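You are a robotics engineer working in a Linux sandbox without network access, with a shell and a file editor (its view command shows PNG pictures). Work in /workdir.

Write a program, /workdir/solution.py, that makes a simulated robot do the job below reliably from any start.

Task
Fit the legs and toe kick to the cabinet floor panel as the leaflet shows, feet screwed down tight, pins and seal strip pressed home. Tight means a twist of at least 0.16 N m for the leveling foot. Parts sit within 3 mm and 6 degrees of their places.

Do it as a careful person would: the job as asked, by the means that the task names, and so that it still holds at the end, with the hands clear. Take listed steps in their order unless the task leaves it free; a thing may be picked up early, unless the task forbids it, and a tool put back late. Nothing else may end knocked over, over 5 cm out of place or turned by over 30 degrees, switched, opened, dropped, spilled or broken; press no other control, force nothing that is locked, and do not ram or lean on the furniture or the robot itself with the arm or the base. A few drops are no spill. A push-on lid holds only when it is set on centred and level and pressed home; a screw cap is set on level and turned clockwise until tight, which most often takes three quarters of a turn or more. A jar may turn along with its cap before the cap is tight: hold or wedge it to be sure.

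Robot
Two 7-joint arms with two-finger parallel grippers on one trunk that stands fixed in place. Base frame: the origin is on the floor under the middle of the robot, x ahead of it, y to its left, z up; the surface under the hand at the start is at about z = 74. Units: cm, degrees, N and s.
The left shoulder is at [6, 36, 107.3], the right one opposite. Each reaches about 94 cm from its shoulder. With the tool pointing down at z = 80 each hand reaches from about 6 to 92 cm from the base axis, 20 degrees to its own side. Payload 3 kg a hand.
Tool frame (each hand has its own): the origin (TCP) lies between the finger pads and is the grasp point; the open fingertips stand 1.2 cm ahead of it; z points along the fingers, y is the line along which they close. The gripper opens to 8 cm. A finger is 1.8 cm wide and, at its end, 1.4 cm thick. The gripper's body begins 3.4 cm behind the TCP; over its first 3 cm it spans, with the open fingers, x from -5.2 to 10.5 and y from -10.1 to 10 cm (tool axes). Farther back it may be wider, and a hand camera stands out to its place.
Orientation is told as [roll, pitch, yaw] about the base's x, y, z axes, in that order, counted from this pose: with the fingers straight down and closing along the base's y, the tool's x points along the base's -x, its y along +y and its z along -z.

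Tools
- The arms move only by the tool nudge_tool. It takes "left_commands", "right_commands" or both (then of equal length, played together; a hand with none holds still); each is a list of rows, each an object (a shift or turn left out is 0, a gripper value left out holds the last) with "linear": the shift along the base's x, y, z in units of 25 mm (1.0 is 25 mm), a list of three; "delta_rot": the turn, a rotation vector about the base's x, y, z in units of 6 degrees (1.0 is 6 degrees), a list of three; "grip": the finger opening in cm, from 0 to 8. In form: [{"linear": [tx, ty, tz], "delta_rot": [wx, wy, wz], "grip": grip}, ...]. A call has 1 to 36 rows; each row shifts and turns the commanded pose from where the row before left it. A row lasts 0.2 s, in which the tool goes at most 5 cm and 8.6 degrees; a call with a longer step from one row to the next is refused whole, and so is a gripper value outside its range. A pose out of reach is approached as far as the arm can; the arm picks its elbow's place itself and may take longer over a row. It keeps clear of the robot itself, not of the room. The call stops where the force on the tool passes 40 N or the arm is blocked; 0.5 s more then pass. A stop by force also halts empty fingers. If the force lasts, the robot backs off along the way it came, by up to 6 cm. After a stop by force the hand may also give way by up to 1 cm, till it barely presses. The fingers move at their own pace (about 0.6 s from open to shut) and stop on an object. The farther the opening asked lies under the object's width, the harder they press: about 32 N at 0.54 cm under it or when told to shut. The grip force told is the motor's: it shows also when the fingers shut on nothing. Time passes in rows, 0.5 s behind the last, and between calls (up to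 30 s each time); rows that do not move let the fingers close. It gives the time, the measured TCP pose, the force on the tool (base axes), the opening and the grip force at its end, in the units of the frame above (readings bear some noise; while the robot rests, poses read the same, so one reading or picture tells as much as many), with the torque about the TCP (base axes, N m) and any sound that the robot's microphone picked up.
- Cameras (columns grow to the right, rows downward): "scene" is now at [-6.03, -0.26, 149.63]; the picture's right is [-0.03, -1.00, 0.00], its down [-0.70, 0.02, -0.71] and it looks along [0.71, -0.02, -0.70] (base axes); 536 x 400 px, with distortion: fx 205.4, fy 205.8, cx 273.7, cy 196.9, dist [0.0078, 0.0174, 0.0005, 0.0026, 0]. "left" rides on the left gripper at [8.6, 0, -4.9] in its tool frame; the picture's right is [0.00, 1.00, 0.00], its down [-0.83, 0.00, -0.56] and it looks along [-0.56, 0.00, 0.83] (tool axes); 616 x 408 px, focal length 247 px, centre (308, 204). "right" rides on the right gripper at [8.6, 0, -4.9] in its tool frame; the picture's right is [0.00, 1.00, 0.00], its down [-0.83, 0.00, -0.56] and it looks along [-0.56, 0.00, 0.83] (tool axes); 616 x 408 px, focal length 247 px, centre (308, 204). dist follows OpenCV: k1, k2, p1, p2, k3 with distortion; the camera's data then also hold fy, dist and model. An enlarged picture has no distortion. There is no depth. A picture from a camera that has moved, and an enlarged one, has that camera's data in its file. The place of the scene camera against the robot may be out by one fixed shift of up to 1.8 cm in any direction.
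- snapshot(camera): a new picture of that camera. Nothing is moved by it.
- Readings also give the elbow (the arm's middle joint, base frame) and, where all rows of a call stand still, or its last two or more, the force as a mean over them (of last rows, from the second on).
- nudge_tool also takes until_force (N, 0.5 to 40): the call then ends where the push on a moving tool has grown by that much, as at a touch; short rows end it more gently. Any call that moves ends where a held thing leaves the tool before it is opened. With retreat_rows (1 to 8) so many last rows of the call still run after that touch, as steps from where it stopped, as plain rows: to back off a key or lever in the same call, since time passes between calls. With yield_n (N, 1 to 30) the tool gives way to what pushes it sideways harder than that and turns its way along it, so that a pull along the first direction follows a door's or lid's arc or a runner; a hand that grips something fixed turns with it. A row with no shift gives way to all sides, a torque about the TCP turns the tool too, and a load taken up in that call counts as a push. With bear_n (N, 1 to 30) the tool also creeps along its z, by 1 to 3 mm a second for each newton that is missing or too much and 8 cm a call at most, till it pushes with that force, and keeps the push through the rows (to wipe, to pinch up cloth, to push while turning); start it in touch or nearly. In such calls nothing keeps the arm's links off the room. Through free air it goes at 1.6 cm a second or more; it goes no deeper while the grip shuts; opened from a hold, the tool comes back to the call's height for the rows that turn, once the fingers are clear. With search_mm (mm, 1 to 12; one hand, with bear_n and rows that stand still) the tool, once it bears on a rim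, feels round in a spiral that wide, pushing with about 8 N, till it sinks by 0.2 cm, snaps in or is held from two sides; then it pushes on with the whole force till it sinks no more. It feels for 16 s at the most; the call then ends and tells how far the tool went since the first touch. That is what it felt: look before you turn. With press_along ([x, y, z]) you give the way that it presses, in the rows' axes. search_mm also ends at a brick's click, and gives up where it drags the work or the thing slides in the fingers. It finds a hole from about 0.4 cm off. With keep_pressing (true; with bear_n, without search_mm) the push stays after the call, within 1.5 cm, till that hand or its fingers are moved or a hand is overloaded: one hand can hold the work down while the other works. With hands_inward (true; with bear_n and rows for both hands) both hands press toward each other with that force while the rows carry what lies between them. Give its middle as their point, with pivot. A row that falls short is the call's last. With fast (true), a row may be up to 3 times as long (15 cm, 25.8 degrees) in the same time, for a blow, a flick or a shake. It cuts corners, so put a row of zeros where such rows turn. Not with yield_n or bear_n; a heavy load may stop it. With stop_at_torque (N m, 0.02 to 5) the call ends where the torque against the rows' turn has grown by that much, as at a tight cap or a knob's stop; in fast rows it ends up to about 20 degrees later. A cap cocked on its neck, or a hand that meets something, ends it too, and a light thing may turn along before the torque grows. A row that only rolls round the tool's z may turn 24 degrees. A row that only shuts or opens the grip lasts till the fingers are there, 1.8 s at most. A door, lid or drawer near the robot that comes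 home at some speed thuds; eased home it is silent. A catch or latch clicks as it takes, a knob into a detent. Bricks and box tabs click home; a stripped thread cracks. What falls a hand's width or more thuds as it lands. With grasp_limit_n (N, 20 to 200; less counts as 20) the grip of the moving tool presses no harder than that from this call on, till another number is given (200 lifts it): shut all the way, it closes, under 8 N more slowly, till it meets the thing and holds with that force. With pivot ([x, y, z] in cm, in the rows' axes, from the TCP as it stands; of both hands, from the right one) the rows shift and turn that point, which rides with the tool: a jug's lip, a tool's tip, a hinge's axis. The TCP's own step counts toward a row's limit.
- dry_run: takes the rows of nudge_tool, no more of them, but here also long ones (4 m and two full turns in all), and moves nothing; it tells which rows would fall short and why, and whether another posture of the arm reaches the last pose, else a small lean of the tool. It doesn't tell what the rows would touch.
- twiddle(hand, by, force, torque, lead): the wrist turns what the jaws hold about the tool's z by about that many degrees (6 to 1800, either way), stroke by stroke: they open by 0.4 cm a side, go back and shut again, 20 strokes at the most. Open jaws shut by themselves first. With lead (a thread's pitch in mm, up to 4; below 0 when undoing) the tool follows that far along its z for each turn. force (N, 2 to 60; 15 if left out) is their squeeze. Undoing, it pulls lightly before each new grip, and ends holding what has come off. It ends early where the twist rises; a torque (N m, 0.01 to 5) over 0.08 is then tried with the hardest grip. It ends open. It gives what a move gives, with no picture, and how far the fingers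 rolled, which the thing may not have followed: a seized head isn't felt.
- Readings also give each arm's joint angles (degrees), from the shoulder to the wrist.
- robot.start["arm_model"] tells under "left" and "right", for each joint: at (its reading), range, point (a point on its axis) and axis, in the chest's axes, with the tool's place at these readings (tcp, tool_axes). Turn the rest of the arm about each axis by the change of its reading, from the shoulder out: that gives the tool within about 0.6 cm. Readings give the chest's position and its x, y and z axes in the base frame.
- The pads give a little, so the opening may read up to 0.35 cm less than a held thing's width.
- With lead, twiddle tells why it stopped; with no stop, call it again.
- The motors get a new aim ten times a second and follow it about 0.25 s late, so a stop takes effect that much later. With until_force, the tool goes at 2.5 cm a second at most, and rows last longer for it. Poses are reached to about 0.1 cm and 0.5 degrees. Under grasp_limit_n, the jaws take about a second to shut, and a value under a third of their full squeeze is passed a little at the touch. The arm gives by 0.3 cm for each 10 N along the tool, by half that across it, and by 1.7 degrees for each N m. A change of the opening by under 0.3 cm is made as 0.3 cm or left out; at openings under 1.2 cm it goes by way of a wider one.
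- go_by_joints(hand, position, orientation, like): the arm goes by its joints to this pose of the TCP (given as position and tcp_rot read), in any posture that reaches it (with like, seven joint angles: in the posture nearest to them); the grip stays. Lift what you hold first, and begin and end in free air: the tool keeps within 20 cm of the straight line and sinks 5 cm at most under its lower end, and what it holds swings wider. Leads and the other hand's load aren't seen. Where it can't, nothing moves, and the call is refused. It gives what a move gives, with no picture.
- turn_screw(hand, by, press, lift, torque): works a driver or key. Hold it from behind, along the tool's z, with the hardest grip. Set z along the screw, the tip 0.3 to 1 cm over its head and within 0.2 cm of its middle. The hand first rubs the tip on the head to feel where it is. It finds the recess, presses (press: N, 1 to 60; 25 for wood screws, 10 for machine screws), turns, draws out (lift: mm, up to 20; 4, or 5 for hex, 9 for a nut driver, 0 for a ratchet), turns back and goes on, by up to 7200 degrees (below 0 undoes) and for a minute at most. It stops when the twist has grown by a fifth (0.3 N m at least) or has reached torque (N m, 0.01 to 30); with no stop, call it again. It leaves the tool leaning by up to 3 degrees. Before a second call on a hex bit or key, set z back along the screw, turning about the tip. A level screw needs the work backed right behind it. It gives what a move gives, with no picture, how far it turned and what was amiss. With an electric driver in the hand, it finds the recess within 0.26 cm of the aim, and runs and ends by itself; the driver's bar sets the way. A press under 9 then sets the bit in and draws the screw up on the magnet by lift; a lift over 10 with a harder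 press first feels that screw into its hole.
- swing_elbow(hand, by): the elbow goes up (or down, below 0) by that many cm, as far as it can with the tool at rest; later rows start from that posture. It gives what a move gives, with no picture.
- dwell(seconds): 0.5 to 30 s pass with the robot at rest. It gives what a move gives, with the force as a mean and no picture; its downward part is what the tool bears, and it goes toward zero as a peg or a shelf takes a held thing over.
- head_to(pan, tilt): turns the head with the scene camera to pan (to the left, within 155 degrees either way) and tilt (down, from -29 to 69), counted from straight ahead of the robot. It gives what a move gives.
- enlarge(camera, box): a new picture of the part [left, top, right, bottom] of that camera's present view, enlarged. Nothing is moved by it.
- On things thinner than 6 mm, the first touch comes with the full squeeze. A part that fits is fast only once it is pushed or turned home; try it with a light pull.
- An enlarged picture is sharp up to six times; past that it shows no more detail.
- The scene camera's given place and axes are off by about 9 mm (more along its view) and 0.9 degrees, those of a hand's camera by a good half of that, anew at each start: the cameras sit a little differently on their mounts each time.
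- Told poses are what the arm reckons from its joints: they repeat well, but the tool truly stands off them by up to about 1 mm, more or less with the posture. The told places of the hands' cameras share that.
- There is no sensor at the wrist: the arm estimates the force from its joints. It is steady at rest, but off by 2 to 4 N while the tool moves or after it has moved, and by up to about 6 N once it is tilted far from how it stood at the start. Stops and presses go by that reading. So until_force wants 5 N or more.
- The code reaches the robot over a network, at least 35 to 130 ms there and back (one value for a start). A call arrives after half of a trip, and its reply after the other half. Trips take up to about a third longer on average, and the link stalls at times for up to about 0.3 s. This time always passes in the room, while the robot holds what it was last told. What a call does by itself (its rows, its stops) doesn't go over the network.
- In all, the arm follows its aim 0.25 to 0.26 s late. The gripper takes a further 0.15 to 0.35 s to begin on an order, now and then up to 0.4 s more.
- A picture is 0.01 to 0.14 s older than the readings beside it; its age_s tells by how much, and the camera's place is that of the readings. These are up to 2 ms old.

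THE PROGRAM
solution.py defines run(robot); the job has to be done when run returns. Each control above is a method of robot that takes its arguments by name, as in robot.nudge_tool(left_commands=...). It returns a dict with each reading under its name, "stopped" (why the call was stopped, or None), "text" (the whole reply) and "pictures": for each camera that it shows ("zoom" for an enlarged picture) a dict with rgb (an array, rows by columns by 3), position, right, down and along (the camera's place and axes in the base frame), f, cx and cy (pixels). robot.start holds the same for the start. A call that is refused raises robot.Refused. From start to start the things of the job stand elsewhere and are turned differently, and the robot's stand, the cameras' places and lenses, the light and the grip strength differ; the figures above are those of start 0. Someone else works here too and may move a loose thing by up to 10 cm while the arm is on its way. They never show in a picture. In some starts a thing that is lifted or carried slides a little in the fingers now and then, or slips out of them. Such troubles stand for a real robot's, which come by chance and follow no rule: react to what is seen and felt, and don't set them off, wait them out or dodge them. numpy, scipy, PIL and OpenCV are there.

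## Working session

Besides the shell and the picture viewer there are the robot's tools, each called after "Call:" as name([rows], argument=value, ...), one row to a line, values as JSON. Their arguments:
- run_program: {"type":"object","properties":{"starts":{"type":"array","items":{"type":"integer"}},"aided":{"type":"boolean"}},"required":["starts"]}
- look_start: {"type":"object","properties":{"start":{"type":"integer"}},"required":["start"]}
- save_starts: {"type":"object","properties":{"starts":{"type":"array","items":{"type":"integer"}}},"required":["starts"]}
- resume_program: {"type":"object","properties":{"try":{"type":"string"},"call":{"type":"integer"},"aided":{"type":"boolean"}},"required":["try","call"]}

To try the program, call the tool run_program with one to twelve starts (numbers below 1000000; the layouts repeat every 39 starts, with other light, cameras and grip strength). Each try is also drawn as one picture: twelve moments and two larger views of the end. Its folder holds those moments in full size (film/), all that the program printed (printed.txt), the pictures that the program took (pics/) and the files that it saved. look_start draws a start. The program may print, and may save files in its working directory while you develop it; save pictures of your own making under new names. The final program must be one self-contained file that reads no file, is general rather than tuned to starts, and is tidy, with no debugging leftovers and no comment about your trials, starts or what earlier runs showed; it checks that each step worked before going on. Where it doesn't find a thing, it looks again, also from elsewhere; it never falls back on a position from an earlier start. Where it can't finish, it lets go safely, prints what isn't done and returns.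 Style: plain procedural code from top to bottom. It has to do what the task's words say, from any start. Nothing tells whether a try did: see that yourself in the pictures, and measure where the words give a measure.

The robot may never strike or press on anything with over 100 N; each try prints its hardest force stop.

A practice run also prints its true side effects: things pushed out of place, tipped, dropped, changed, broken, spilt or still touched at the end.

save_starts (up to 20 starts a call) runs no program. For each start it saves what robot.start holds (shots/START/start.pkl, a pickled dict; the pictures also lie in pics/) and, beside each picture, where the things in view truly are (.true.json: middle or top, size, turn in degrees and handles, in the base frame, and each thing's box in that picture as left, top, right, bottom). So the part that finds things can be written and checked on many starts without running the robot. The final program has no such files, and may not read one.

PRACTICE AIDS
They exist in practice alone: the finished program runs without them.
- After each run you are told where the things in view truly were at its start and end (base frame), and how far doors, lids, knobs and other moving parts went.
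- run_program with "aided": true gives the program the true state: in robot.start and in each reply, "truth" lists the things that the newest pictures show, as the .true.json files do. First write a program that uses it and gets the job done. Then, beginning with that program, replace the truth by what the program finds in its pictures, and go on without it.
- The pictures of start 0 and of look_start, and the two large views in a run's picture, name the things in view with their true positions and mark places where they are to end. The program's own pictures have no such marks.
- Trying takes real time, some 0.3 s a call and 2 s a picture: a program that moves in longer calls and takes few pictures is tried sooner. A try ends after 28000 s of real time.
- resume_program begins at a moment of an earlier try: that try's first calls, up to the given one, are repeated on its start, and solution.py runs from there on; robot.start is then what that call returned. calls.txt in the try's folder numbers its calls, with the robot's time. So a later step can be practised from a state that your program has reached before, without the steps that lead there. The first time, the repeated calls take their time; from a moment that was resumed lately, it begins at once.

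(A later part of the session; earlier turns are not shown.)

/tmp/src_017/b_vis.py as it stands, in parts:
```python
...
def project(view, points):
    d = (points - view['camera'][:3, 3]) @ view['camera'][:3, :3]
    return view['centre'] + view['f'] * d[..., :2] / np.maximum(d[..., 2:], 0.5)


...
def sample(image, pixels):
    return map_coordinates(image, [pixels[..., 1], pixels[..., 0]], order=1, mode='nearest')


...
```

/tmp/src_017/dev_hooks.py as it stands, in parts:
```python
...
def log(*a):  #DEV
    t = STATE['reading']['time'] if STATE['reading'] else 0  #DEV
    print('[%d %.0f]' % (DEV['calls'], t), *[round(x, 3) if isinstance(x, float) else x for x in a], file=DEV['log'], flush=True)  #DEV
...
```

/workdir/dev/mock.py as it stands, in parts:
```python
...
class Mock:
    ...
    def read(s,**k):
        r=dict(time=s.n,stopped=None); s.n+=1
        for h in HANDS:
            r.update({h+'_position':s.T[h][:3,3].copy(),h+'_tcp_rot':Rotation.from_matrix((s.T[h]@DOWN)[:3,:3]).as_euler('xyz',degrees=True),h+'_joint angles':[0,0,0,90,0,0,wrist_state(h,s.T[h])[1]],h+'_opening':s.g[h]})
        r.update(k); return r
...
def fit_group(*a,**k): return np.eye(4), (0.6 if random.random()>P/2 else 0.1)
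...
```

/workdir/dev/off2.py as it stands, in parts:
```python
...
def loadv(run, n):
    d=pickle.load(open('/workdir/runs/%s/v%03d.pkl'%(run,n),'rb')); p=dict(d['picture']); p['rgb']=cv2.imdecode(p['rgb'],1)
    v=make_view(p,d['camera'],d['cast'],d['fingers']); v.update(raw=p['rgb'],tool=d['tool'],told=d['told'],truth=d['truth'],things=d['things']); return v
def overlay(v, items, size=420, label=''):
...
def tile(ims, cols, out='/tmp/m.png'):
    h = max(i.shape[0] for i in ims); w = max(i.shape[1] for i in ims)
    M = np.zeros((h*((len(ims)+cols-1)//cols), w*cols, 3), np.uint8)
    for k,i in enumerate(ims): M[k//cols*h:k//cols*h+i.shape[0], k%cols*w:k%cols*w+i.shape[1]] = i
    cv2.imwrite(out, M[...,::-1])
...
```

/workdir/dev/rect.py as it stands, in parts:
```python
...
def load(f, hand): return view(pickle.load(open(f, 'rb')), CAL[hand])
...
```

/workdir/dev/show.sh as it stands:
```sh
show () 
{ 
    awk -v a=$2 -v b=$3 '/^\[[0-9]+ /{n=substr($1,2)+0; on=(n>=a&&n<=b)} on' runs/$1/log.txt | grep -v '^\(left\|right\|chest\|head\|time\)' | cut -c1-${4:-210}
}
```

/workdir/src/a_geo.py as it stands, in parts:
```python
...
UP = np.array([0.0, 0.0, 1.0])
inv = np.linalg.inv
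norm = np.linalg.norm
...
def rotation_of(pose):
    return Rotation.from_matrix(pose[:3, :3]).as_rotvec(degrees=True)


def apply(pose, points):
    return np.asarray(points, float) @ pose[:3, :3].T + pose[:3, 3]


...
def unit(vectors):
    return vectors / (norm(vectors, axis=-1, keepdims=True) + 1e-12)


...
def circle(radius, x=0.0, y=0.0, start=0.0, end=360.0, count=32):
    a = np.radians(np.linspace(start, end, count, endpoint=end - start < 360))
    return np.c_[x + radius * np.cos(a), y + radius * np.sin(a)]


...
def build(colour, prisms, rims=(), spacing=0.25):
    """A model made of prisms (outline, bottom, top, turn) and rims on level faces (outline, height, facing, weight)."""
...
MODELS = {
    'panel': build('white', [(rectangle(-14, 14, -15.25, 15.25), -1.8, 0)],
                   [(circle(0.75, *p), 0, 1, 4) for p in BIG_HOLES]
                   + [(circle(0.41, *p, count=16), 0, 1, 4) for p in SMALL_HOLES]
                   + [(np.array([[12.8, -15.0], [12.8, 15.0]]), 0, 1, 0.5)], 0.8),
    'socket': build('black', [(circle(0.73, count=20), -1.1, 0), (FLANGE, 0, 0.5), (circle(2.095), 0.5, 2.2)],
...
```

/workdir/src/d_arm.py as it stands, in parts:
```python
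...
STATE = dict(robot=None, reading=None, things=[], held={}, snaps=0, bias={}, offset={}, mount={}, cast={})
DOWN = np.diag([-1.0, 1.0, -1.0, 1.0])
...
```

```bash
cd /workdir; . dev/show.sh; show 018_start1 172 208 170 | grep -v 'view \|withdraw'; cat > /tmp/t5.py <<'EOF'
exec(open('/workdir/dev/off2.py').read())
run='018_start1'
import re
calls={int(m[2]):int(m[1]) for m in (re.match(r'\[(\d+) \d+\]\s+view (\d+)',l) for l in open('/workdir/runs/%s/log.txt'%run)) if m}
for n in range(27,64):
    d=pickle.load(open('/workdir/runs/%s/v%03d.pkl'%(run,n),'rb'))
    print(n,calls[n],[(t['name'][:9],t['centre'],t['yaw'],t['tilt']) for t in d['truth'] if t['name'].startswith('cabinet fl') or (t['centre'][1]<0 and t['centre'][1]>-15 and t['centre'][0]<66)])
ims=[]
for c in (204,217,232,269):
    n=min(calls,key=lambda k:abs(calls[k]-c)); v=loadv(run,n)
    ims.append(overlay(v,[(t['kind'],t['pose']) for t in v['things'] if t['kind'] in('pin','socket') and norm(t['pose'][:2,3]-[52.5,-9])<4],500,str(calls[n])))
tile(ims,4)
EOF
python3 /tmp/t5.py
```

```text
[172 430]     . r 1  [ 69.74 -10.69  77.79] [  1.5   8.  -62.7] F [ 1.5  0.  -0.1] g 5.0 0.1 
[173 431]     . r 5  [ 69.65 -10.69  82.11] [  1.5   8.  -62.7] F [-0.4  1.4 -0.1] g 5.0 0.0 
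[174 431] refit work by [ 0.082 -0.036 -0.011] [ 0.  -0.  -0.1] score 0.646 1
[174 431] in place socket 3 [0.02 0.01 0.04] yaw -0.3 lean 0.1 score 0.662 ('leg socket', [69.7, -9.7, 76.3], 91.0, 0, [74.7, 78.0])
[174 431] CHECKPOINT pin0_0 call 174
[174 431] choose pin left cost 0.495 [ 74.5  20.1  78.  -29.6   0.   -0.    0. ] [ 52.4   7.5  78.1 -88.4   0.   -0.    0. ] open 2.9 at [0.  0.  1.4]
[175 438]     . r 20  [ 47.99 -38.02 103.01] [ 0.1 -0.2 -0.1] F [1.5 0.6 0. ] g 5.0 0.1 
[176 443]     . l 20  [74.57 20.09 82.5 ] [  0.1   0.  -29.5] F [0.3 0.3 1. ] g 2.9 0.0 
[177 443] refit pin by [-0.011 -0.038 -0.014] [ 0.1  0.1 -0.8] score 0.743
[178 445]     . l 3 {'until_force': 12} [74.49 19.95 79.61] [  0.1   0.  -30.4] F [0.2 0.4 1.3] g 2.9 0.0 
[179 446]     . l 4 {'until_force': 10} [74.6  20.05 77.93] [  0.1   0.  -30.4] F [0.  0.6 1.5] g 2.9 0.1 
[180 448]     . l 1  [74.6  20.05 77.93] [  0.1   0.  -30.4] F [0.3 0.5 1.7] g 1.38 33.1 
[181 449]     . l 4  [74.56 20.04 80.46] [  0.1   0.  -30.4] F [0.6 1.  0.7] g 1.38 32.7 
[182 452]     . l 12  [52.39  7.34 81.23] [ -0.5   0.1 -88.5] F [ 0.5 -0.2  1.8] g 1.38 33.0 
[183 452] held pin by [-0.073 -0.025  0.117] [ 0.1 -2.3 -0.8] score 0.559 1 0.559
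[183 452] in place socket 0 [-0.04 -0.11  0.07] yaw -1.2 lean 0.2 score 0.692 ('leg socket', [52.1, 9.9, 76.3], -90.0, 0, [74.7, 78.0])
[183 452] refit work by [-0.083  0.04   0.035] [ 0.  -0.   0.1] score 0.586 1
[183 452] in place socket 0 [-0.02  0.    0.04] yaw -1.4 lean 0.2 score 0.692 ('leg socket', [52.1, 9.9, 76.3], -90.0, 0, [74.7, 78.0])
[184 456]     . l 1 {'until_force': 12} [52.24  7.61 80.43] [  0.5   2.1 -89.4] F [1.2 0.6 1.2] g 1.38 32.7 
[185 457]     . l 2 {'until_force': 10} [52.24  7.48 80.  ] [  0.6   2.  -89.4] F [1.  0.4 1.6] g 1.38 33.3 
[186 460]     . l 8 {'until_force': 9} [52.19  7.43 78.3 ] [  0.1   2.  -88.8] F [-1.2 -1.4  5.3] g 1.38 32.6 
[186 460] spin 1.353 lowered [-0.032 -0.08   0.517]
[187 462]     . l 1  [52.19  7.43 78.3 ] [  0.1   2.  -88.8] F [0.  0.4 1.3] g 2.27 0.1 
[188 463]     . l 5  [52.16  7.49 82.61] [  0.    2.  -88.8] F [1.2 1.2 1.8] g 2.27 0.1 
[189 464]     . l 1  [52.17  7.5  82.6 ] [  0.    2.  -88.8] F [1.2 1.2 1.9] g 0.0 25.7 
[190 466]     . l 2  [52.34  7.44 81.25] [  0.    0.4 -88.4] F [0.7 1.1 1.5] g 0.0 25.7 
[191 467]     . l 4 {'until_force': 10} [52.23  7.51 79.65] [  0.    0.4 -88.3] F [-0.3  0.   1.8] g 0.0 25.6 
[192 470]     . l 14 {'until_force': 24} [52.25  7.46 78.8 ] [ -0.1   0.4 -88.3] F [-1.   1.1  3.3] g 0.0 25.4 {'stopped': 'stopped in row 14 (left hand): FORCE', 'heard'
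[192 470] pressed 24 0.098
[193 471]     . l 1  [52.29  7.62 81.12] [ -0.1  -0.1 -88.3] F [0.1 0.7 2.1] g 0.0 25.3 
[194 471] refit work by [-0.033 -0.002  0.008] [0.  0.  0.2] score 0.59 1
[194 471] in place pin 0 [ 0.01  0.01 -0.06] yaw 31.4 lean 0.1 score 0.739 ('locking pin', [52.1, 7.5, 76.0], -147.0, 0, [74.5, 77.5])
[194 471] CHECKPOINT pin1_0 call 194
[194 471] choose pin left cost 0.535 [ 74.5  26.   78.  -75.    0.   -0.    0. ] [ 52.7  -7.3  78.2 -88.1   0.   -0.    0. ] open 2.9 at [-0.12  0.43  1.4 ]
[195 475]     . l 12  [74.45 25.92 82.47] [  0.2  -0.1 -75. ] F [-0.2  0.9  0.4] g 2.9 0.1 
[196 475] refit pin by [-0.019 -0.012 -0.01 ] [ 0.1  0.  -0.9] score 0.865
[197 477]     . l 3 {'until_force': 12} [74.48 25.92 79.56] [ -0.2   0.1 -76. ] F [-0.8  0.5  1.3] g 2.9 0.1 
[198 478]     . l 4 {'until_force': 10} [74.41 25.99 77.98] [ -0.2   0.1 -76. ] F [-0.4  0.3  2. ] g 2.9 0.1 
[199 479]     . l 1  [74.42 25.99 77.97] [ -0.2   0.1 -76. ] F [-0.1  0.4  2.1] g 1.35 33.2 
[200 481]     . l 4  [74.37 25.95 80.43] [ -0.2   0.1 -76. ] F [ 0.  -0.4  0.5] g 1.35 33.3 
[201 484]     . l 16  [52.71 -7.21 81.3 ] [ -0.1   0.1 -88.1] F [0.4 0.9 3. ] g 1.35 33.3 
[202 484] held pin by [-0.196  0.027  0.157] [ 0.6 -3.5  3.3] score 0.545 11 0.497
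[202 484] in place socket 1 [ 0.07  0.04 -0.04] yaw 14.8 lean 0.1 score 0.575 ('leg socket', [52.4, -10.2, 76.3], 107.0, 0, [74.7, 78.0])
[202 484] refit work by [0.001 0.071 0.004] [ 0.   0.  -0.3] score 0.58 1
[202 484] in place socket 1 [-0.01  0.   -0.02] yaw 14.8 lean 0.3 score 0.587 ('leg socket', [52.4, -10.2, 76.3], 107.0, 0, [74.7, 78.0])
[203 488]     . l 2 {'until_force': 12} [51.72 -7.07 80.67] [  0.5   3.4 -85.2] F [0.6 0.5 2.1] g 1.35 33.1 
[204 489]     . l 2 {'until_force': 10} [51.72 -7.18 80.07] [  0.5   3.4 -85.3] F [1.4 1.2 2.2] g 1.35 32.6 
[205 491]     . l 8 {'until_force': 9} [51.81 -7.21 79.43] [  0.5   3.4 -85.3] F [0.7 0.7 1.1] g 1.35 33.3 {'stopped': 'stopped in row 6 (left hand): FORCE'}
[205 491] spin -14.793 lowered [ 0.092 -0.117  1.552]
[206 493]     . l 5 {'until_force': 12} [52.54 -6.84 79.52] [  0.5   3.4 -85.3] F [ 0.7 -0.5  1.2] g 1.35 33.2 
[207 494]     . l 6 {'until_force': 9} [52.57 -6.89 79.44] [  0.5   3.4 -85.3] F [ 0.5 -0.2  1.9] g 1.35 33.4 {'stopped': 'stopped in row 4 (left hand): FORCE'}
[207 494] poked [-0.063  0.058  1.562]
[208 495]     . l 2 {'until_force': 12} [52.48 -6.89 79.55] [  0.5   3.4 -85.3] F [ 1.2 -0.3  0.9] g 1.35 33.1 
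27 68 [('cabinet f', [76.4, 0.2, 74.9], -90.0, 0)]
28 74 [('cabinet f', [76.4, 0.2, 74.9], -90.0, 0)]
29 76 [('cabinet f', [76.4, 0.2, 74.9], -90.0, 0)]
30 79 [('cabinet f', [76.4, 0.2, 74.9], -90.0, 0)]
31 86 [('cabinet f', [62.5, 0.1, 74.9], -90.0, 0), ('leg socke', [53.0, -10.0, 76.3], 89.0, 0)]
32 88 [('cabinet f', [62.5, 0.1, 74.9], -90.0, 0), ('leg socke', [53.0, -10.0, 76.3], 89.0, 0)]
33 94 [('cabinet f', [62.5, 0.1, 74.9], -90.0, 0), ('leg socke', [53.0, -10.0, 76.3], 89.0, 0)]
34 101 [('cabinet f', [61.9, 0.2, 74.9], -88.0, 0), ('leg socke', [52.4, -10.2, 76.3], 107.0, 0)]
35 108 [('cabinet f', [61.9, 0.2, 74.9], -88.0, 0), ('leg socke', [52.4, -10.2, 76.3], 107.0, 0)]
36 120 [('cabinet f', [61.9, 0.2, 74.9], -88.0, 0), ('leg socke', [52.4, -10.2, 76.3], 107.0, 0)]
37 122 [('cabinet f', [61.9, 0.2, 74.9], -88.0, 0), ('leg socke', [52.4, -10.2, 76.3], 107.0, 0)]
38 124 [('cabinet f', [61.9, 0.2, 74.9], -88.0, 0), ('leg socke', [52.4, -10.2, 76.3], 107.0, 0)]
39 126 [('cabinet f', [61.9, 0.2, 74.9], -88.0, 0), ('leg socke', [52.4, -10.2, 76.3], 107.0, 0)]
40 132 [('cabinet f', [61.9, 0.2, 74.9], -88.0, 0), ('leg socke', [52.4, -10.2, 76.3], 107.0, 0)]
41 138 [('cabinet f', [61.9, 0.2, 74.9], -88.0, 0), ('leg socke', [52.4, -10.2, 76.3], 107.0, 0)]
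42 140 [('cabinet f', [61.9, 0.2, 74.9], -88.0, 0), ('leg socke', [52.4, -10.2, 76.3], 107.0, 0)]
43 149 [('cabinet f', [61.9, 0.2, 74.9], -88.0, 0), ('leg socke', [52.4, -10.2, 76.3], 107.0, 0)]
44 151 [('cabinet f', [61.9, 0.2, 74.9], -88.0, 0), ('leg socke', [52.4, -10.2, 76.3], 107.0, 0)]
45 153 [('cabinet f', [61.9, 0.2, 74.9], -88.0, 0), ('leg socke', [52.4, -10.2, 76.3], 107.0, 0)]
46 162 [('cabinet f', [61.9, 0.2, 74.9], -88.0, 0), ('leg socke', [52.4, -10.2, 76.3], 107.0, 0)]
47 168 [('cabinet f', [61.9, 0.2, 74.9], -88.0, 0), ('leg socke', [52.4, -10.2, 76.3], 107.0, 0)]
48 174 [('cabinet f', [61.9, 0.2, 74.9], -88.0, 0), ('leg socke', [52.4, -10.2, 76.3], 107.0, 0)]
49 177 [('cabinet f', [61.9, 0.2, 74.9], -88.0, 0), ('leg socke', [52.4, -10.2, 76.3], 107.0, 0)]
50 183 [('cabinet f', [61.9, 0.2, 74.9], -88.0, 0), ('leg socke', [52.4, -10.2, 76.3], 107.0, 0)]
51 194 [('cabinet f', [61.8, 0.2, 74.9], -88.0, 0), ('leg socke', [52.4, -10.2, 76.3], 107.0, 0)]
52 196 [('cabinet f', [61.8, 0.2, 74.9], -88.0, 0), ('leg socke', [52.4, -10.2, 76.3], 107.0, 0)]
53 202 [('cabinet f', [61.8, 0.2, 74.9], -88.0, 0), ('leg socke', [52.4, -10.2, 76.3], 107.0, 0), ('locking p', [52.6, -7.7, 79.7], -103.0, 0)]
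54 217 [('cabinet f', [61.8, 0.2, 74.9], -88.0, 0), ('leg socke', [52.5, -10.3, 76.3], 105.0, 0), ('locking p', [52.8, -7.4, 79.8], -100.0, 4)]
55 232 [('cabinet f', [61.7, 0.4, 74.9], -87.0, 0), ('leg socke', [52.6, -10.2, 76.3], 104.0, 0), ('locking p', [52.8, -7.3, 79.8], -98.0, 6)]
56 252 [('cabinet f', [61.7, 0.4, 74.9], -87.0, 0), ('leg socke', [52.6, -10.2, 76.3], 101.0, 0), ('locking p', [62.9, -4.2, 77.3], 125.0, 180)]
57 254 [('cabinet f', [61.7, 0.4, 74.9], -87.0, 0), ('leg socke', [52.6, -10.2, 76.3], 101.0, 0), ('locking p', [62.9, -4.2, 77.3], 125.0, 180)]
58 257 [('cabinet f', [61.7, 0.4, 74.9], -87.0, 0), ('leg socke', [52.6, -10.2, 76.3], 101.0, 0)]
59 259 [('cabinet f', [61.7, 0.4, 74.9], -87.0, 0), ('leg socke', [52.6, -10.2, 76.3], 101.0, 0), ('locking p', [62.9, -4.2, 77.3], 125.0, 180)]
60 261 [('cabinet f', [61.7, 0.4, 74.9], -87.0, 0), ('leg socke', [52.6, -10.2, 76.3], 101.0, 0)]
61 263 [('cabinet f', [61.7, 0.4, 74.9], -87.0, 0), ('leg socke', [52.6, -10.2, 76.3], 101.0, 0), ('locking p', [62.9, -4.2, 77.3], 125.0, 180)]
62 269 [('cabinet f', [61.7, 0.4, 74.9], -87.0, 0), ('leg socke', [52.6, -10.2, 76.3], 101.0, 0), ('locking p', [52.1, -7.8, 81.3], 53.0, 177)]
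63 284 [('cabinet f', [61.7, 0.4, 74.9], -87.0, 0), ('leg socke', [52.6, -10.2, 76.3], 101.0, 0), ('locking p', [52.2, -7.7, 77.8], 53.0, 180)]
```

View /tmp/m.png

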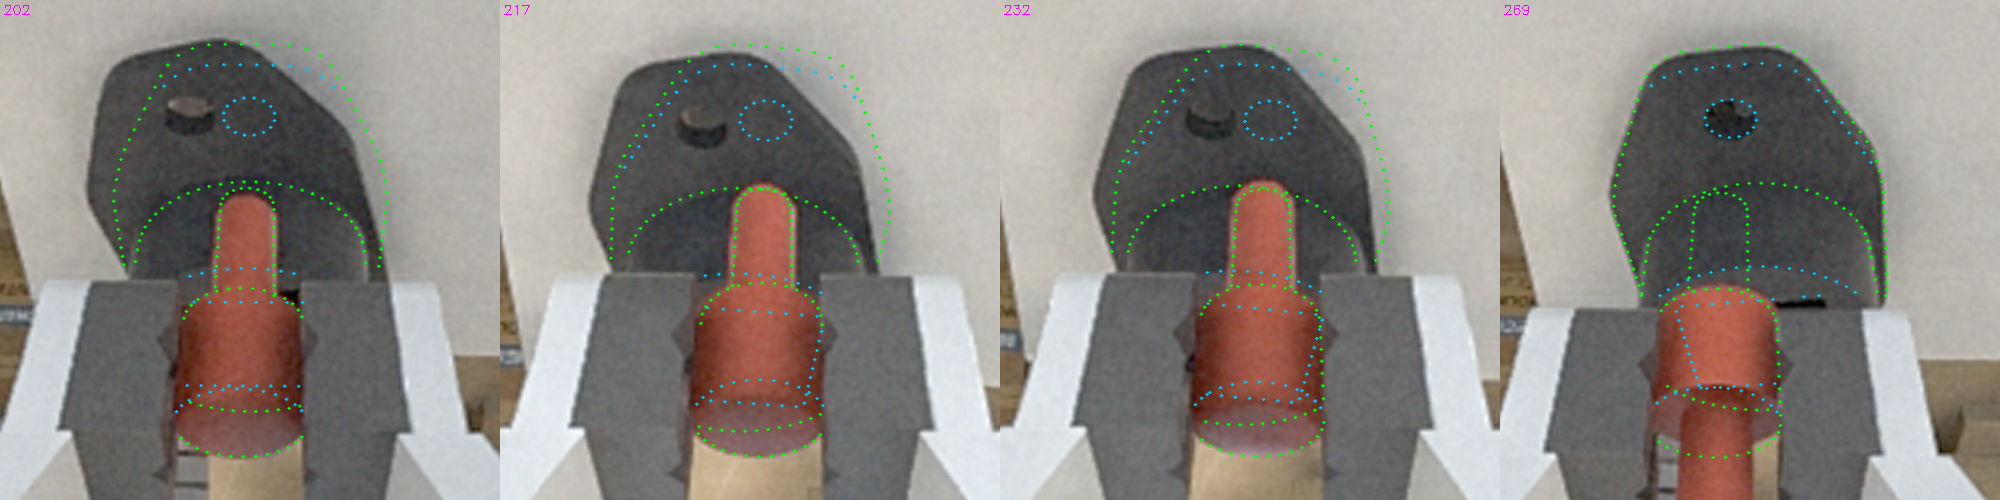

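```bash
cd /workdir; cat > dev/held.py <<'EOF'
# first held views of a kind, with the grip as it was taken
exec(open('/workdir/dev/off2.py').read())
import re
def held_cases(kind, pattern='01[78]_start*'):
    out=[]
    for path in sorted(glob.glob('/workdir/runs/'+pattern)):
        run=os.path.basename(path); lines=open(path+'/log.txt').read().split('\n'); fresh=False
        for i,l in enumerate(lines):
            if '] choose %s'%kind in l: fresh=True
            if fresh and '] held %s'%kind in l:
                fresh=False; n=int(re.search(r'view (\d+)',lines[i-1])[1]); out.append((run,n,l))
    return out
def set_tool(hand, T):
    STATE['bias'][hand]=np.zeros(3); STATE['offset'][hand]=np.zeros(3)
    STATE['reading'][hand+'_position']=T[:3,3]; STATE['reading'][hand+'_tcp_rot']=Rotation.from_matrix((T@DOWN)[:3,:3]).as_euler('xyz',degrees=True)
EOF
cat > /tmp/t6.py <<'EOF'
exec(open('/workdir/dev/held.py').read())
cases=held_cases('pin'); print(len(cases)); ims=[]; acc=0; k=0
for run,n,l in cases:
    v=loadv(run,n); p=[t for t in v['things'] if t['state']=='held'][0]; g=inv(v['tool'])@p['pose']
    tr=[t for t in v['truth'] if 'pin' in t['name'] and norm(np.array(t['centre'])-apply(p['pose'],[0,0,-.3]))<1]
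    print(run,n,g[:3,3].round(2),l[l.index('by'):][:70], tr and (np.array(tr[0]['centre'])-apply(p['pose'],[0,0,-.3])).round(2), tr and tr[0]['tilt'])
    # rectify onto the plane through the pin's axis, square to the tool's x
    if abs(g[0,3])<0.1:
        a=np.mgrid[-2.4:1.9:0.006,-1.2:1.2:0.006]; side=v['tool'][:3,1]; pts=p['pose'][:3,3]+a[0][...,None]*p['pose'][:3,2]+a[1][...,None]*side
        px=project(v,pts); im=np.stack([sample(v['raw'][...,c].astype(float),px) for c in range(3)],-1); acc=acc+im; k+=1
        if len(ims)<3:
            ims.append(overlay(v,[('pin',p['pose'])],716,run))
tile(ims+[(acc/k).astype(np.uint8)],4)
EOF
python3 /tmp/t6.py
```

```text
65
017_start0 39 [ 0.04 -0.01  1.51] by [-0.1   -0.032  0.054] [ 0.  -2.2  0.6] score 0.7 1 [-0.19 -0.07  0.08] 0
017_start0 42 [0.07 0.02 1.44] by [-0.056 -0.064 -0.062] [ 0.   2.2 -0.4] score 0.613 1 [-0.18 -0.16  0.14] 0
017_start0 45 [-0.03 -0.    1.37] by [-0.078 -0.036  0.147] [ 0.1 -2.5 -0.7] score 0.677 1 [-0.17 -0.01  0.01] 0
017_start0 48 [-0.08  0.02  1.39] by [-0.029 -0.062  0.112] [0.2 1.7 0.4] score 0.663 1 [-0.21 -0.04  0.03] 0
017_start1 43 [ 0.03 -0.01  1.42] by [-0.108 -0.006  0.034] [-0.1 -2.5 -0.7] score 0.663 1 [-0.11 -0.07  0.08] 1
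017_start1 46 [0.01 0.   1.43] by [-0.073 -0.014  0.106] [ 0.5 -2.5  2.6] score 0.624 1 [-0.11 -0.03 -0.01] 1
017_start1 50 [ 0.   -0.01  1.39] by [-0.089 -0.013  0.144] [-0.  -2.5  0.5] score 0.643 1 [-0.06 -0.03  0.03] 0
017_start1 53 [0.06 0.   1.38] by [-0.062 -0.018  0.056] [-0.2 -2.6  0.4] score 0.62 1 [-0.11  0.01  0.03] 0
017_start11 39 [-0.    0.03  1.36] by [-0.087 -0.022  0.12 ] [ 0.1 -2.   0.8] score 0.652 1 [-0.05 -0.03  0.  ] 0
017_start11 42 [ 0.   -0.02  1.39] by [-0.042  0.009 -0.013] [-0.2  1.1 -0.9] score 0.569 1 [ 0.   -0.05  0.08] 0
017_start11 45 [-0.14 -0.01  1.41] by [-0.062 -0.009  0.139] [-0.3 -1.9  0.1] score 0.65 1 [-0.04  0.13  0.02] 0
017_start11 49 [ 0.05 -0.01  1.33] by [-0.039  0.009  0.053] [-0.   1.7  0.2] score 0.632 1 [-0.02 -0.08 -0.07] 1
017_start13 39 [-0.06 -0.03  1.43] by [-0.051  0.025  0.116] [-0.2 -1.7 -0.4] score 0.541 1 [0.1  0.11 0.04] 0
017_start13 42 [-0.12  0.    1.4 ] by [-0.069 -0.003  0.096] [ 0.  -1.9 -1.2] score 0.531 1 [0.09 0.07 0.12] 0
017_start13 45 [-0.   -0.01  1.39] by [-0.042 -0.002  0.031] [-0.   0.5 -0.2] score 0.458 1 [0.09 0.03 0.09] 0
017_start13 48 [-0.09  0.02  1.31] by [-0.058 -0.008  0.078] [ 0.2 -0.6  0.6] score 0.456 1 [0.02 0.01 0.11] 0
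017_start14 39 [0.01 0.03 1.37] by [-0.104 -0.043  0.091] [ 0.1 -2.   0.3] score 0.704 1 [-0.01  0.1   0.05] 0
017_start14 42 [-0.06  0.01  1.38] by [-0.06  -0.032 -0.037] [-0.   1.5 -0.8] score 0.586 1 [ 0.05 -0.01  0.06] 0
017_start14 45 [-0.09  0.05  1.34] by [-0.076 -0.051  0.177] [ 0.4 -2.3 -0.1] score 0.584 1 [-0.01  0.15 -0.  ] 0
017_start14 48 [-0.07  0.    1.39] by [-0.02  -0.019  0.062] [0.1 1.9 1.1] score 0.712 1 [ 0.02  0.1  -0.05] 0
017_start6 39 [-0.05 -0.03  1.48] by [-0.072  0.035  0.111] [ 0.1 -2.3  0.6] score 0.612 1 [0.04 0.05 0.01] 0
017_start6 42 [ 0.05 -0.01  1.48] by [-0.089  0.035  0.062] [ 0.  -2.3  0. ] score 0.533 1 [-0.01  0.04  0.03] 0
018_start1 50 [0.01 0.01 1.34] by [-0.073 -0.025  0.117] [ 0.1 -2.3 -0.8] score 0.559 1 0.559 [-0.07  0.    0.03] 1
018_start1 53 [-0.5  -0.01  1.41] by [-0.196  0.027  0.157] [ 0.6 -3.5  3.3] score 0.545 11 0.497 [-0.13 -0.01  0.1 ] 0
018_start1 62 [ 0.06 -0.05  1.38] by [-0.025  0.034  0.063] [-0.1  0.6  0.2] score 0.441 11 0.441 [] []
018_start1 70 [-0.44 -0.01  1.37] by [-0.018  0.005  0.042] [ 0.2  0.2 -0.4] score 0.405 11 0.405 [] []
018_start1 78 [-0.48  0.01  1.4 ] by [ 0.002 -0.019  0.063] [-0.1  0.1  1. ] score 0.412 11 0.412 [] []
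018_start1 86 [-0.36 -0.04  1.47] by [-0.011  0.015  0.011] [ 0.1 -0.  -0.6] score 0.426 11 0.426 [] []
018_start1 94 [-0.39  0.04  1.39] by [-0.017 -0.045  0.055] [ 0.  -0.1  1.5] score 0.433 11 0.433 [] []
018_start10 39 [ 0.06 -0.05  1.56] by [-0.092  0.051  0.093] [-0.  -2.  -0.5] score 0.691 1 0.691 [-0.04  0.06  0.08] 0
018_start10 42 [-0.02 -0.06  1.38] by [-0.053  0.065  0.04 ] [0.  1.7 0.2] score 0.636 1 0.636 [-0.11  0.11  0.07] 0
018_start10 45 [ 0.01 -0.03  1.45] by [-0.096  0.029  0.066] [-0.1 -2.2 -1.6] score 0.642 1 0.642 [-0.08  0.1   0.04] 0
018_start10 48 [-0.06 -0.04  1.42] by [-0.078  0.029  0.107] [-0.2 -2.6 -1.1] score 0.584 1 0.584 [-0.11  0.14  0.05] 0
018_start14 39 [-0.    0.01  1.47] by [-0.067 -0.018  0.097] [ 0.2 -2.1 -0.1] score 0.64 1 0.64 [0.04 0.13 0.02] 0
018_start14 42 [0.02 0.04 1.35] by [-0.074 -0.096  0.074] [-0.3 -2.2 -2.3] score 0.652 1 0.652 [-0.01  0.08  0.09] 0
018_start14 45 [ 0.01 -0.01  1.46] by [-0.068 -0.029  0.026] [-0.2 -1.6 -1. ] score 0.55 1 0.55 [ 0.09 -0.01  0.05] 1
018_start14 48 [-0.04 -0.01  1.41] by [-0.044 -0.004  0.054] [ 0.2  1.8 -0.5] score 0.648 1 0.648 [0.06 0.07 0.05] 0
018_start16 39 [-0.14  0.02  1.32] by [-0.08  -0.014  0.123] [-0.  -1.8 -0.3] score 0.721 1 0.721 [-0.15 -0.05  0.08] 0
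018_start16 42 [-0.04  0.1   1.31] by [-0.065 -0.087  0.044] [-0.   1.7 -1. ] score 0.642 1 0.642 [-0.18 -0.14  0.07] 0
018_start16 45 [-0.1   0.04  1.36] by [-0.091 -0.031  0.093] [ 0.  -2.1  1.1] score 0.66 1 0.66 [-0.16 -0.13  0.05] 0
018_start16 48 [-0.01 -0.01  1.42] by [-0.059  0.017  0.03 ] [ 0.1  1.3 -0.7] score 0.625 1 0.625 [-0.07 -0.04  0.04] 0
018_start17 39 [-0.08  0.    1.43] by [-0.065 -0.058  0.056] [ 0.  -1.5  0.8] score 0.65 1 0.65 [ 0.02 -0.02  0.09] 0
018_start17 42 [-0.06  0.02  1.52] by [-0.051 -0.084  0.023] [-0.2  1.6 -0.2] score 0.554 1 0.554 [0.   0.03 0.03] 0
018_start17 45 [-0.04  0.03  1.41] by [-0.054 -0.081  0.074] [ 0.1 -1.5  0.4] score 0.583 1 0.583 [-0.01  0.09  0.05] 0
018_start17 48 [-0.04  0.02  1.38] by [-0.062 -0.077  0.237] [-0.  -2.  -0.1] score 0.566 1 0.566 [-0.04  0.12 -0.04] 0
018_start18 43 [ 0.01 -0.03  1.5 ] by [-0.03  -0.     0.215] [ 0.  -1.6  0.7] score 0.64 1 0.64 [-0.05 -0.02 -0.1 ] 0
018_start18 46 [-0.03 -0.05  1.43] by [-0.059 -0.001  0.117] [-0.1 -2.  -0.2] score 0.559 1 0.559 [-0.06  0.01  0.06] 0
018_start18 49 [0.06 0.03 1.51] by [-0.04  -0.06   0.198] [-0.1 -0.8 -0.1] score 0.612 1 0.612 [-0.12 -0.08 -0.09] 0
018_start18 52 [ 0.   -0.06  1.42] by [-0.025  0.018  0.133] [ 0.  -1.7 -0.3] score 0.535 1 0.535 [-0.06  0.11  0.01] 0
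018_start2 39 [0.05 0.01 1.47] by [-0.049 -0.029  0.04 ] [ 0.1 -2.   0.7] score 0.586 1 0.586 [0.06 0.02 0.1 ] 0
018_start2 42 [-0.03  0.02  1.41] by [-0.048 -0.034 -0.014] [ 0.1  1.6 -0.3] score 0.52 1 0.52 [0.05 0.03 0.06] 0
018_start2 45 [0.02 0.01 1.46] by [-0.054 -0.025  0.047] [ 0.1 -2.1  0. ] score 0.545 1 0.545 [0.14 0.04 0.04] 0
018_start2 48 [-0.48 -0.01  1.45] by [-0.06  -0.015  0.082] [-0.1 -1.4  1. ] score 0.57 1 0.57 [0.15 0.04 0.02] 1
018_start4 39 [-0.05  0.06  1.43] by [-0.084 -0.071  0.068] [ 0.2 -2.4 -0. ] score 0.644 1 0.644 [-0.11  0.08  0.11] 0
018_start4 42 [0.08 0.01 1.39] by [-0.043 -0.023 -0.036] [ 0.   1.7 -0.4] score 0.62 1 0.62 [-0.06  0.01  0.08] 0
018_start4 45 [-0.02 -0.01  1.36] by [-0.026  0.001  0.011] [-0.   1.2 -0.6] score 0.528 1 0.528 [-0.04  0.07  0.03] 0
018_start4 48 [ 0.07 -0.02  1.42] by [-0.022  0.014 -0.081] [ 0.2  0.4 -0. ] score 0.532 1 0.532 [0.02 0.03 0.12] 0
018_start5 39 [-0.06  0.01  1.47] by [-0.049 -0.061  0.046] [-0.2 -2.7  0.9] score 0.606 1 0.606 [-0.17 -0.07  0.02] 0
018_start5 42 [ 0.01 -0.01  1.36] by [-0.044 -0.048  0.042] [-0.2  1.7  1.5] score 0.518 1 0.518 [-0.14 -0.04  0.01] 0
018_start5 45 [-0.   -0.01  1.32] by [-0.058 -0.047  0.117] [-0.3 -2.1 -1.4] score 0.566 1 0.566 [-0.13 -0.06 -0.04] 0
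018_start5 48 [-0.02  0.02  1.39] by [-0.063 -0.068  0.087] [-0.  -2.2 -1. ] score 0.609 1 0.609 [-0.11  0.02  0.03] 0
018_start6 39 [-0.05 -0.01  1.55] by [-0.084  0.01   0.04 ] [ 0.2 -2.4  0.8] score 0.596 1 0.596 [ 0.04 -0.21  0.02] 0
018_start6 42 [-0.41 -0.01  1.41] by [-0.05  -0.005 -0.042] [ 0.1  1.8 -0.2] score 0.507 1 0.507 [ 0.   -0.09  0.08] 0
018_start6 45 [ 0.01 -0.02  1.41] by [-0.044  0.     0.053] [ 0.  -0.7 -0.2] score 0.525 1 0.525 [ 0.01 -0.04  0.06] 0
018_start6 48 [-0.02 -0.03  1.34] by [-0.035  0.006  0.073] [-0.1  0.9  0. ] score 0.611 1 0.611 [-0.05 -0.05 -0.04] 0
```

View /tmp/m.png

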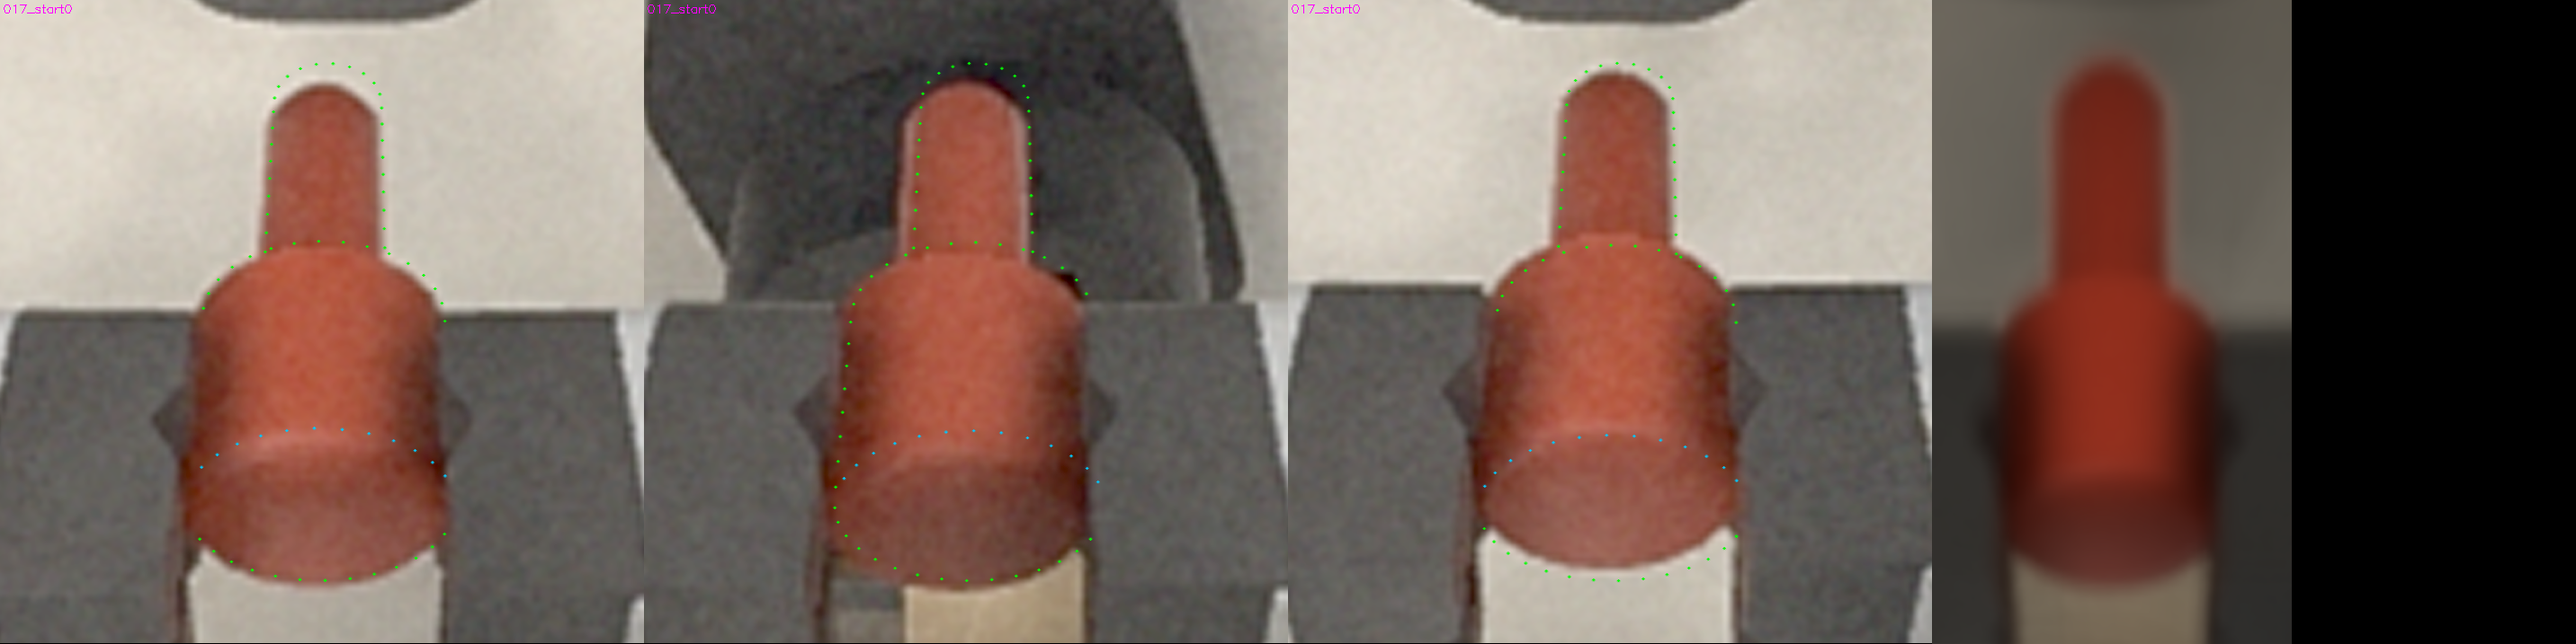

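```bash
cd /workdir; cat > /tmp/t7.py <<'EOF'
exec(open('/workdir/dev/held.py').read())
cases=[c for c in held_cases('pin') if not (c[0]=='018_start1' and c[1]>55)][::2]
V=[]
for run,n,l in cases:
    v=loadv(run,n); p=[t for t in v['things'] if t['state']=='held'][0]
    for k in ('raw','things','truth'): v.pop(k)
    V.append((v,p['pose']))
def model(rs,L,c,rt,rh,H,h0):
    return build('red',[(circle(rt,count=16),-L,-L+c),(circle(rs,count=20),-L+c,h0),(circle(rh),h0,H)],spacing=0.15)
def ev(q,doubt):
    MODELS['pin']=model(*q); out=[]
    for v,T in V:
        pose=v['tool']; sideways, pads = unit(np.cross(pose[:3, 1], UP)), apply(pose, [0, 0, 0.5])
        axes=np.c_[sideways, pose[:3, 1], np.cross(sideways, pose[:3, 1])]
        m,s=fit_group([('pin',T,())],pads,[v],doubt,axes)
        tip=apply(T,[0,0,-1.78]); out.append([s,*(apply(m,tip)-tip)@pose[:3,:3],rotation_of(inv(pose)@m@pose)[1]])
    return np.array(out)
tight=[0.01,0.05,0.15,0.2,0.05,1]; loose=[0.04, 0.03, 0.15, 0.3, 0.6, 2.0]
q=np.array([0.375,1.78,0.2,0.27,0.725,1.17,0.0]); steps=np.array([0.015,0,0.05,0.04,0.015,0.03,0.04])
best=ev(q,tight)[:,0].mean()
for it in range(3):
    for k in np.flatnonzero(steps):
        for sg in (1,-1):
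            moved=False
            while True:
                t=q.copy(); t[k]+=sg*steps[k]; s=ev(t,tight)[:,0].mean()
                if s>best+0.001: best,q,moved=s,t,True
                else: break
            if moved: break
    steps*=0.6
    o=ev(q,loose); print(q,best,'loose',o.mean(0),o.std(0),'tight',ev(q,tight).mean(0),flush=True)
EOF
timeout 560 python3 /tmp/t7.py
```

```text
[0.405 1.78  0.2   0.23  0.74  1.17  0.04 ] 0.690191921531371 loose [ 0.705  0.002 -0.019  0.035 -0.501] [0.06  0.018 0.034 0.051 0.19 ] tight [ 0.69   0.001 -0.02   0.046 -0.012]
[0.396 1.78  0.2   0.23  0.758 1.17  0.064] 0.7093418750098086 loose [ 0.719 -0.015 -0.02   0.056 -0.337] [0.057 0.019 0.034 0.05  0.216] tight [ 0.709 -0.001 -0.02   0.054 -0.01 ]
[0.396 1.78  0.2   0.216 0.763 1.17  0.064] 0.7134579179270756 loose [ 0.717 -0.008 -0.02   0.057 -0.119] [0.058 0.018 0.035 0.051 0.208] tight [ 0.713 -0.001 -0.02   0.054 -0.004]
```

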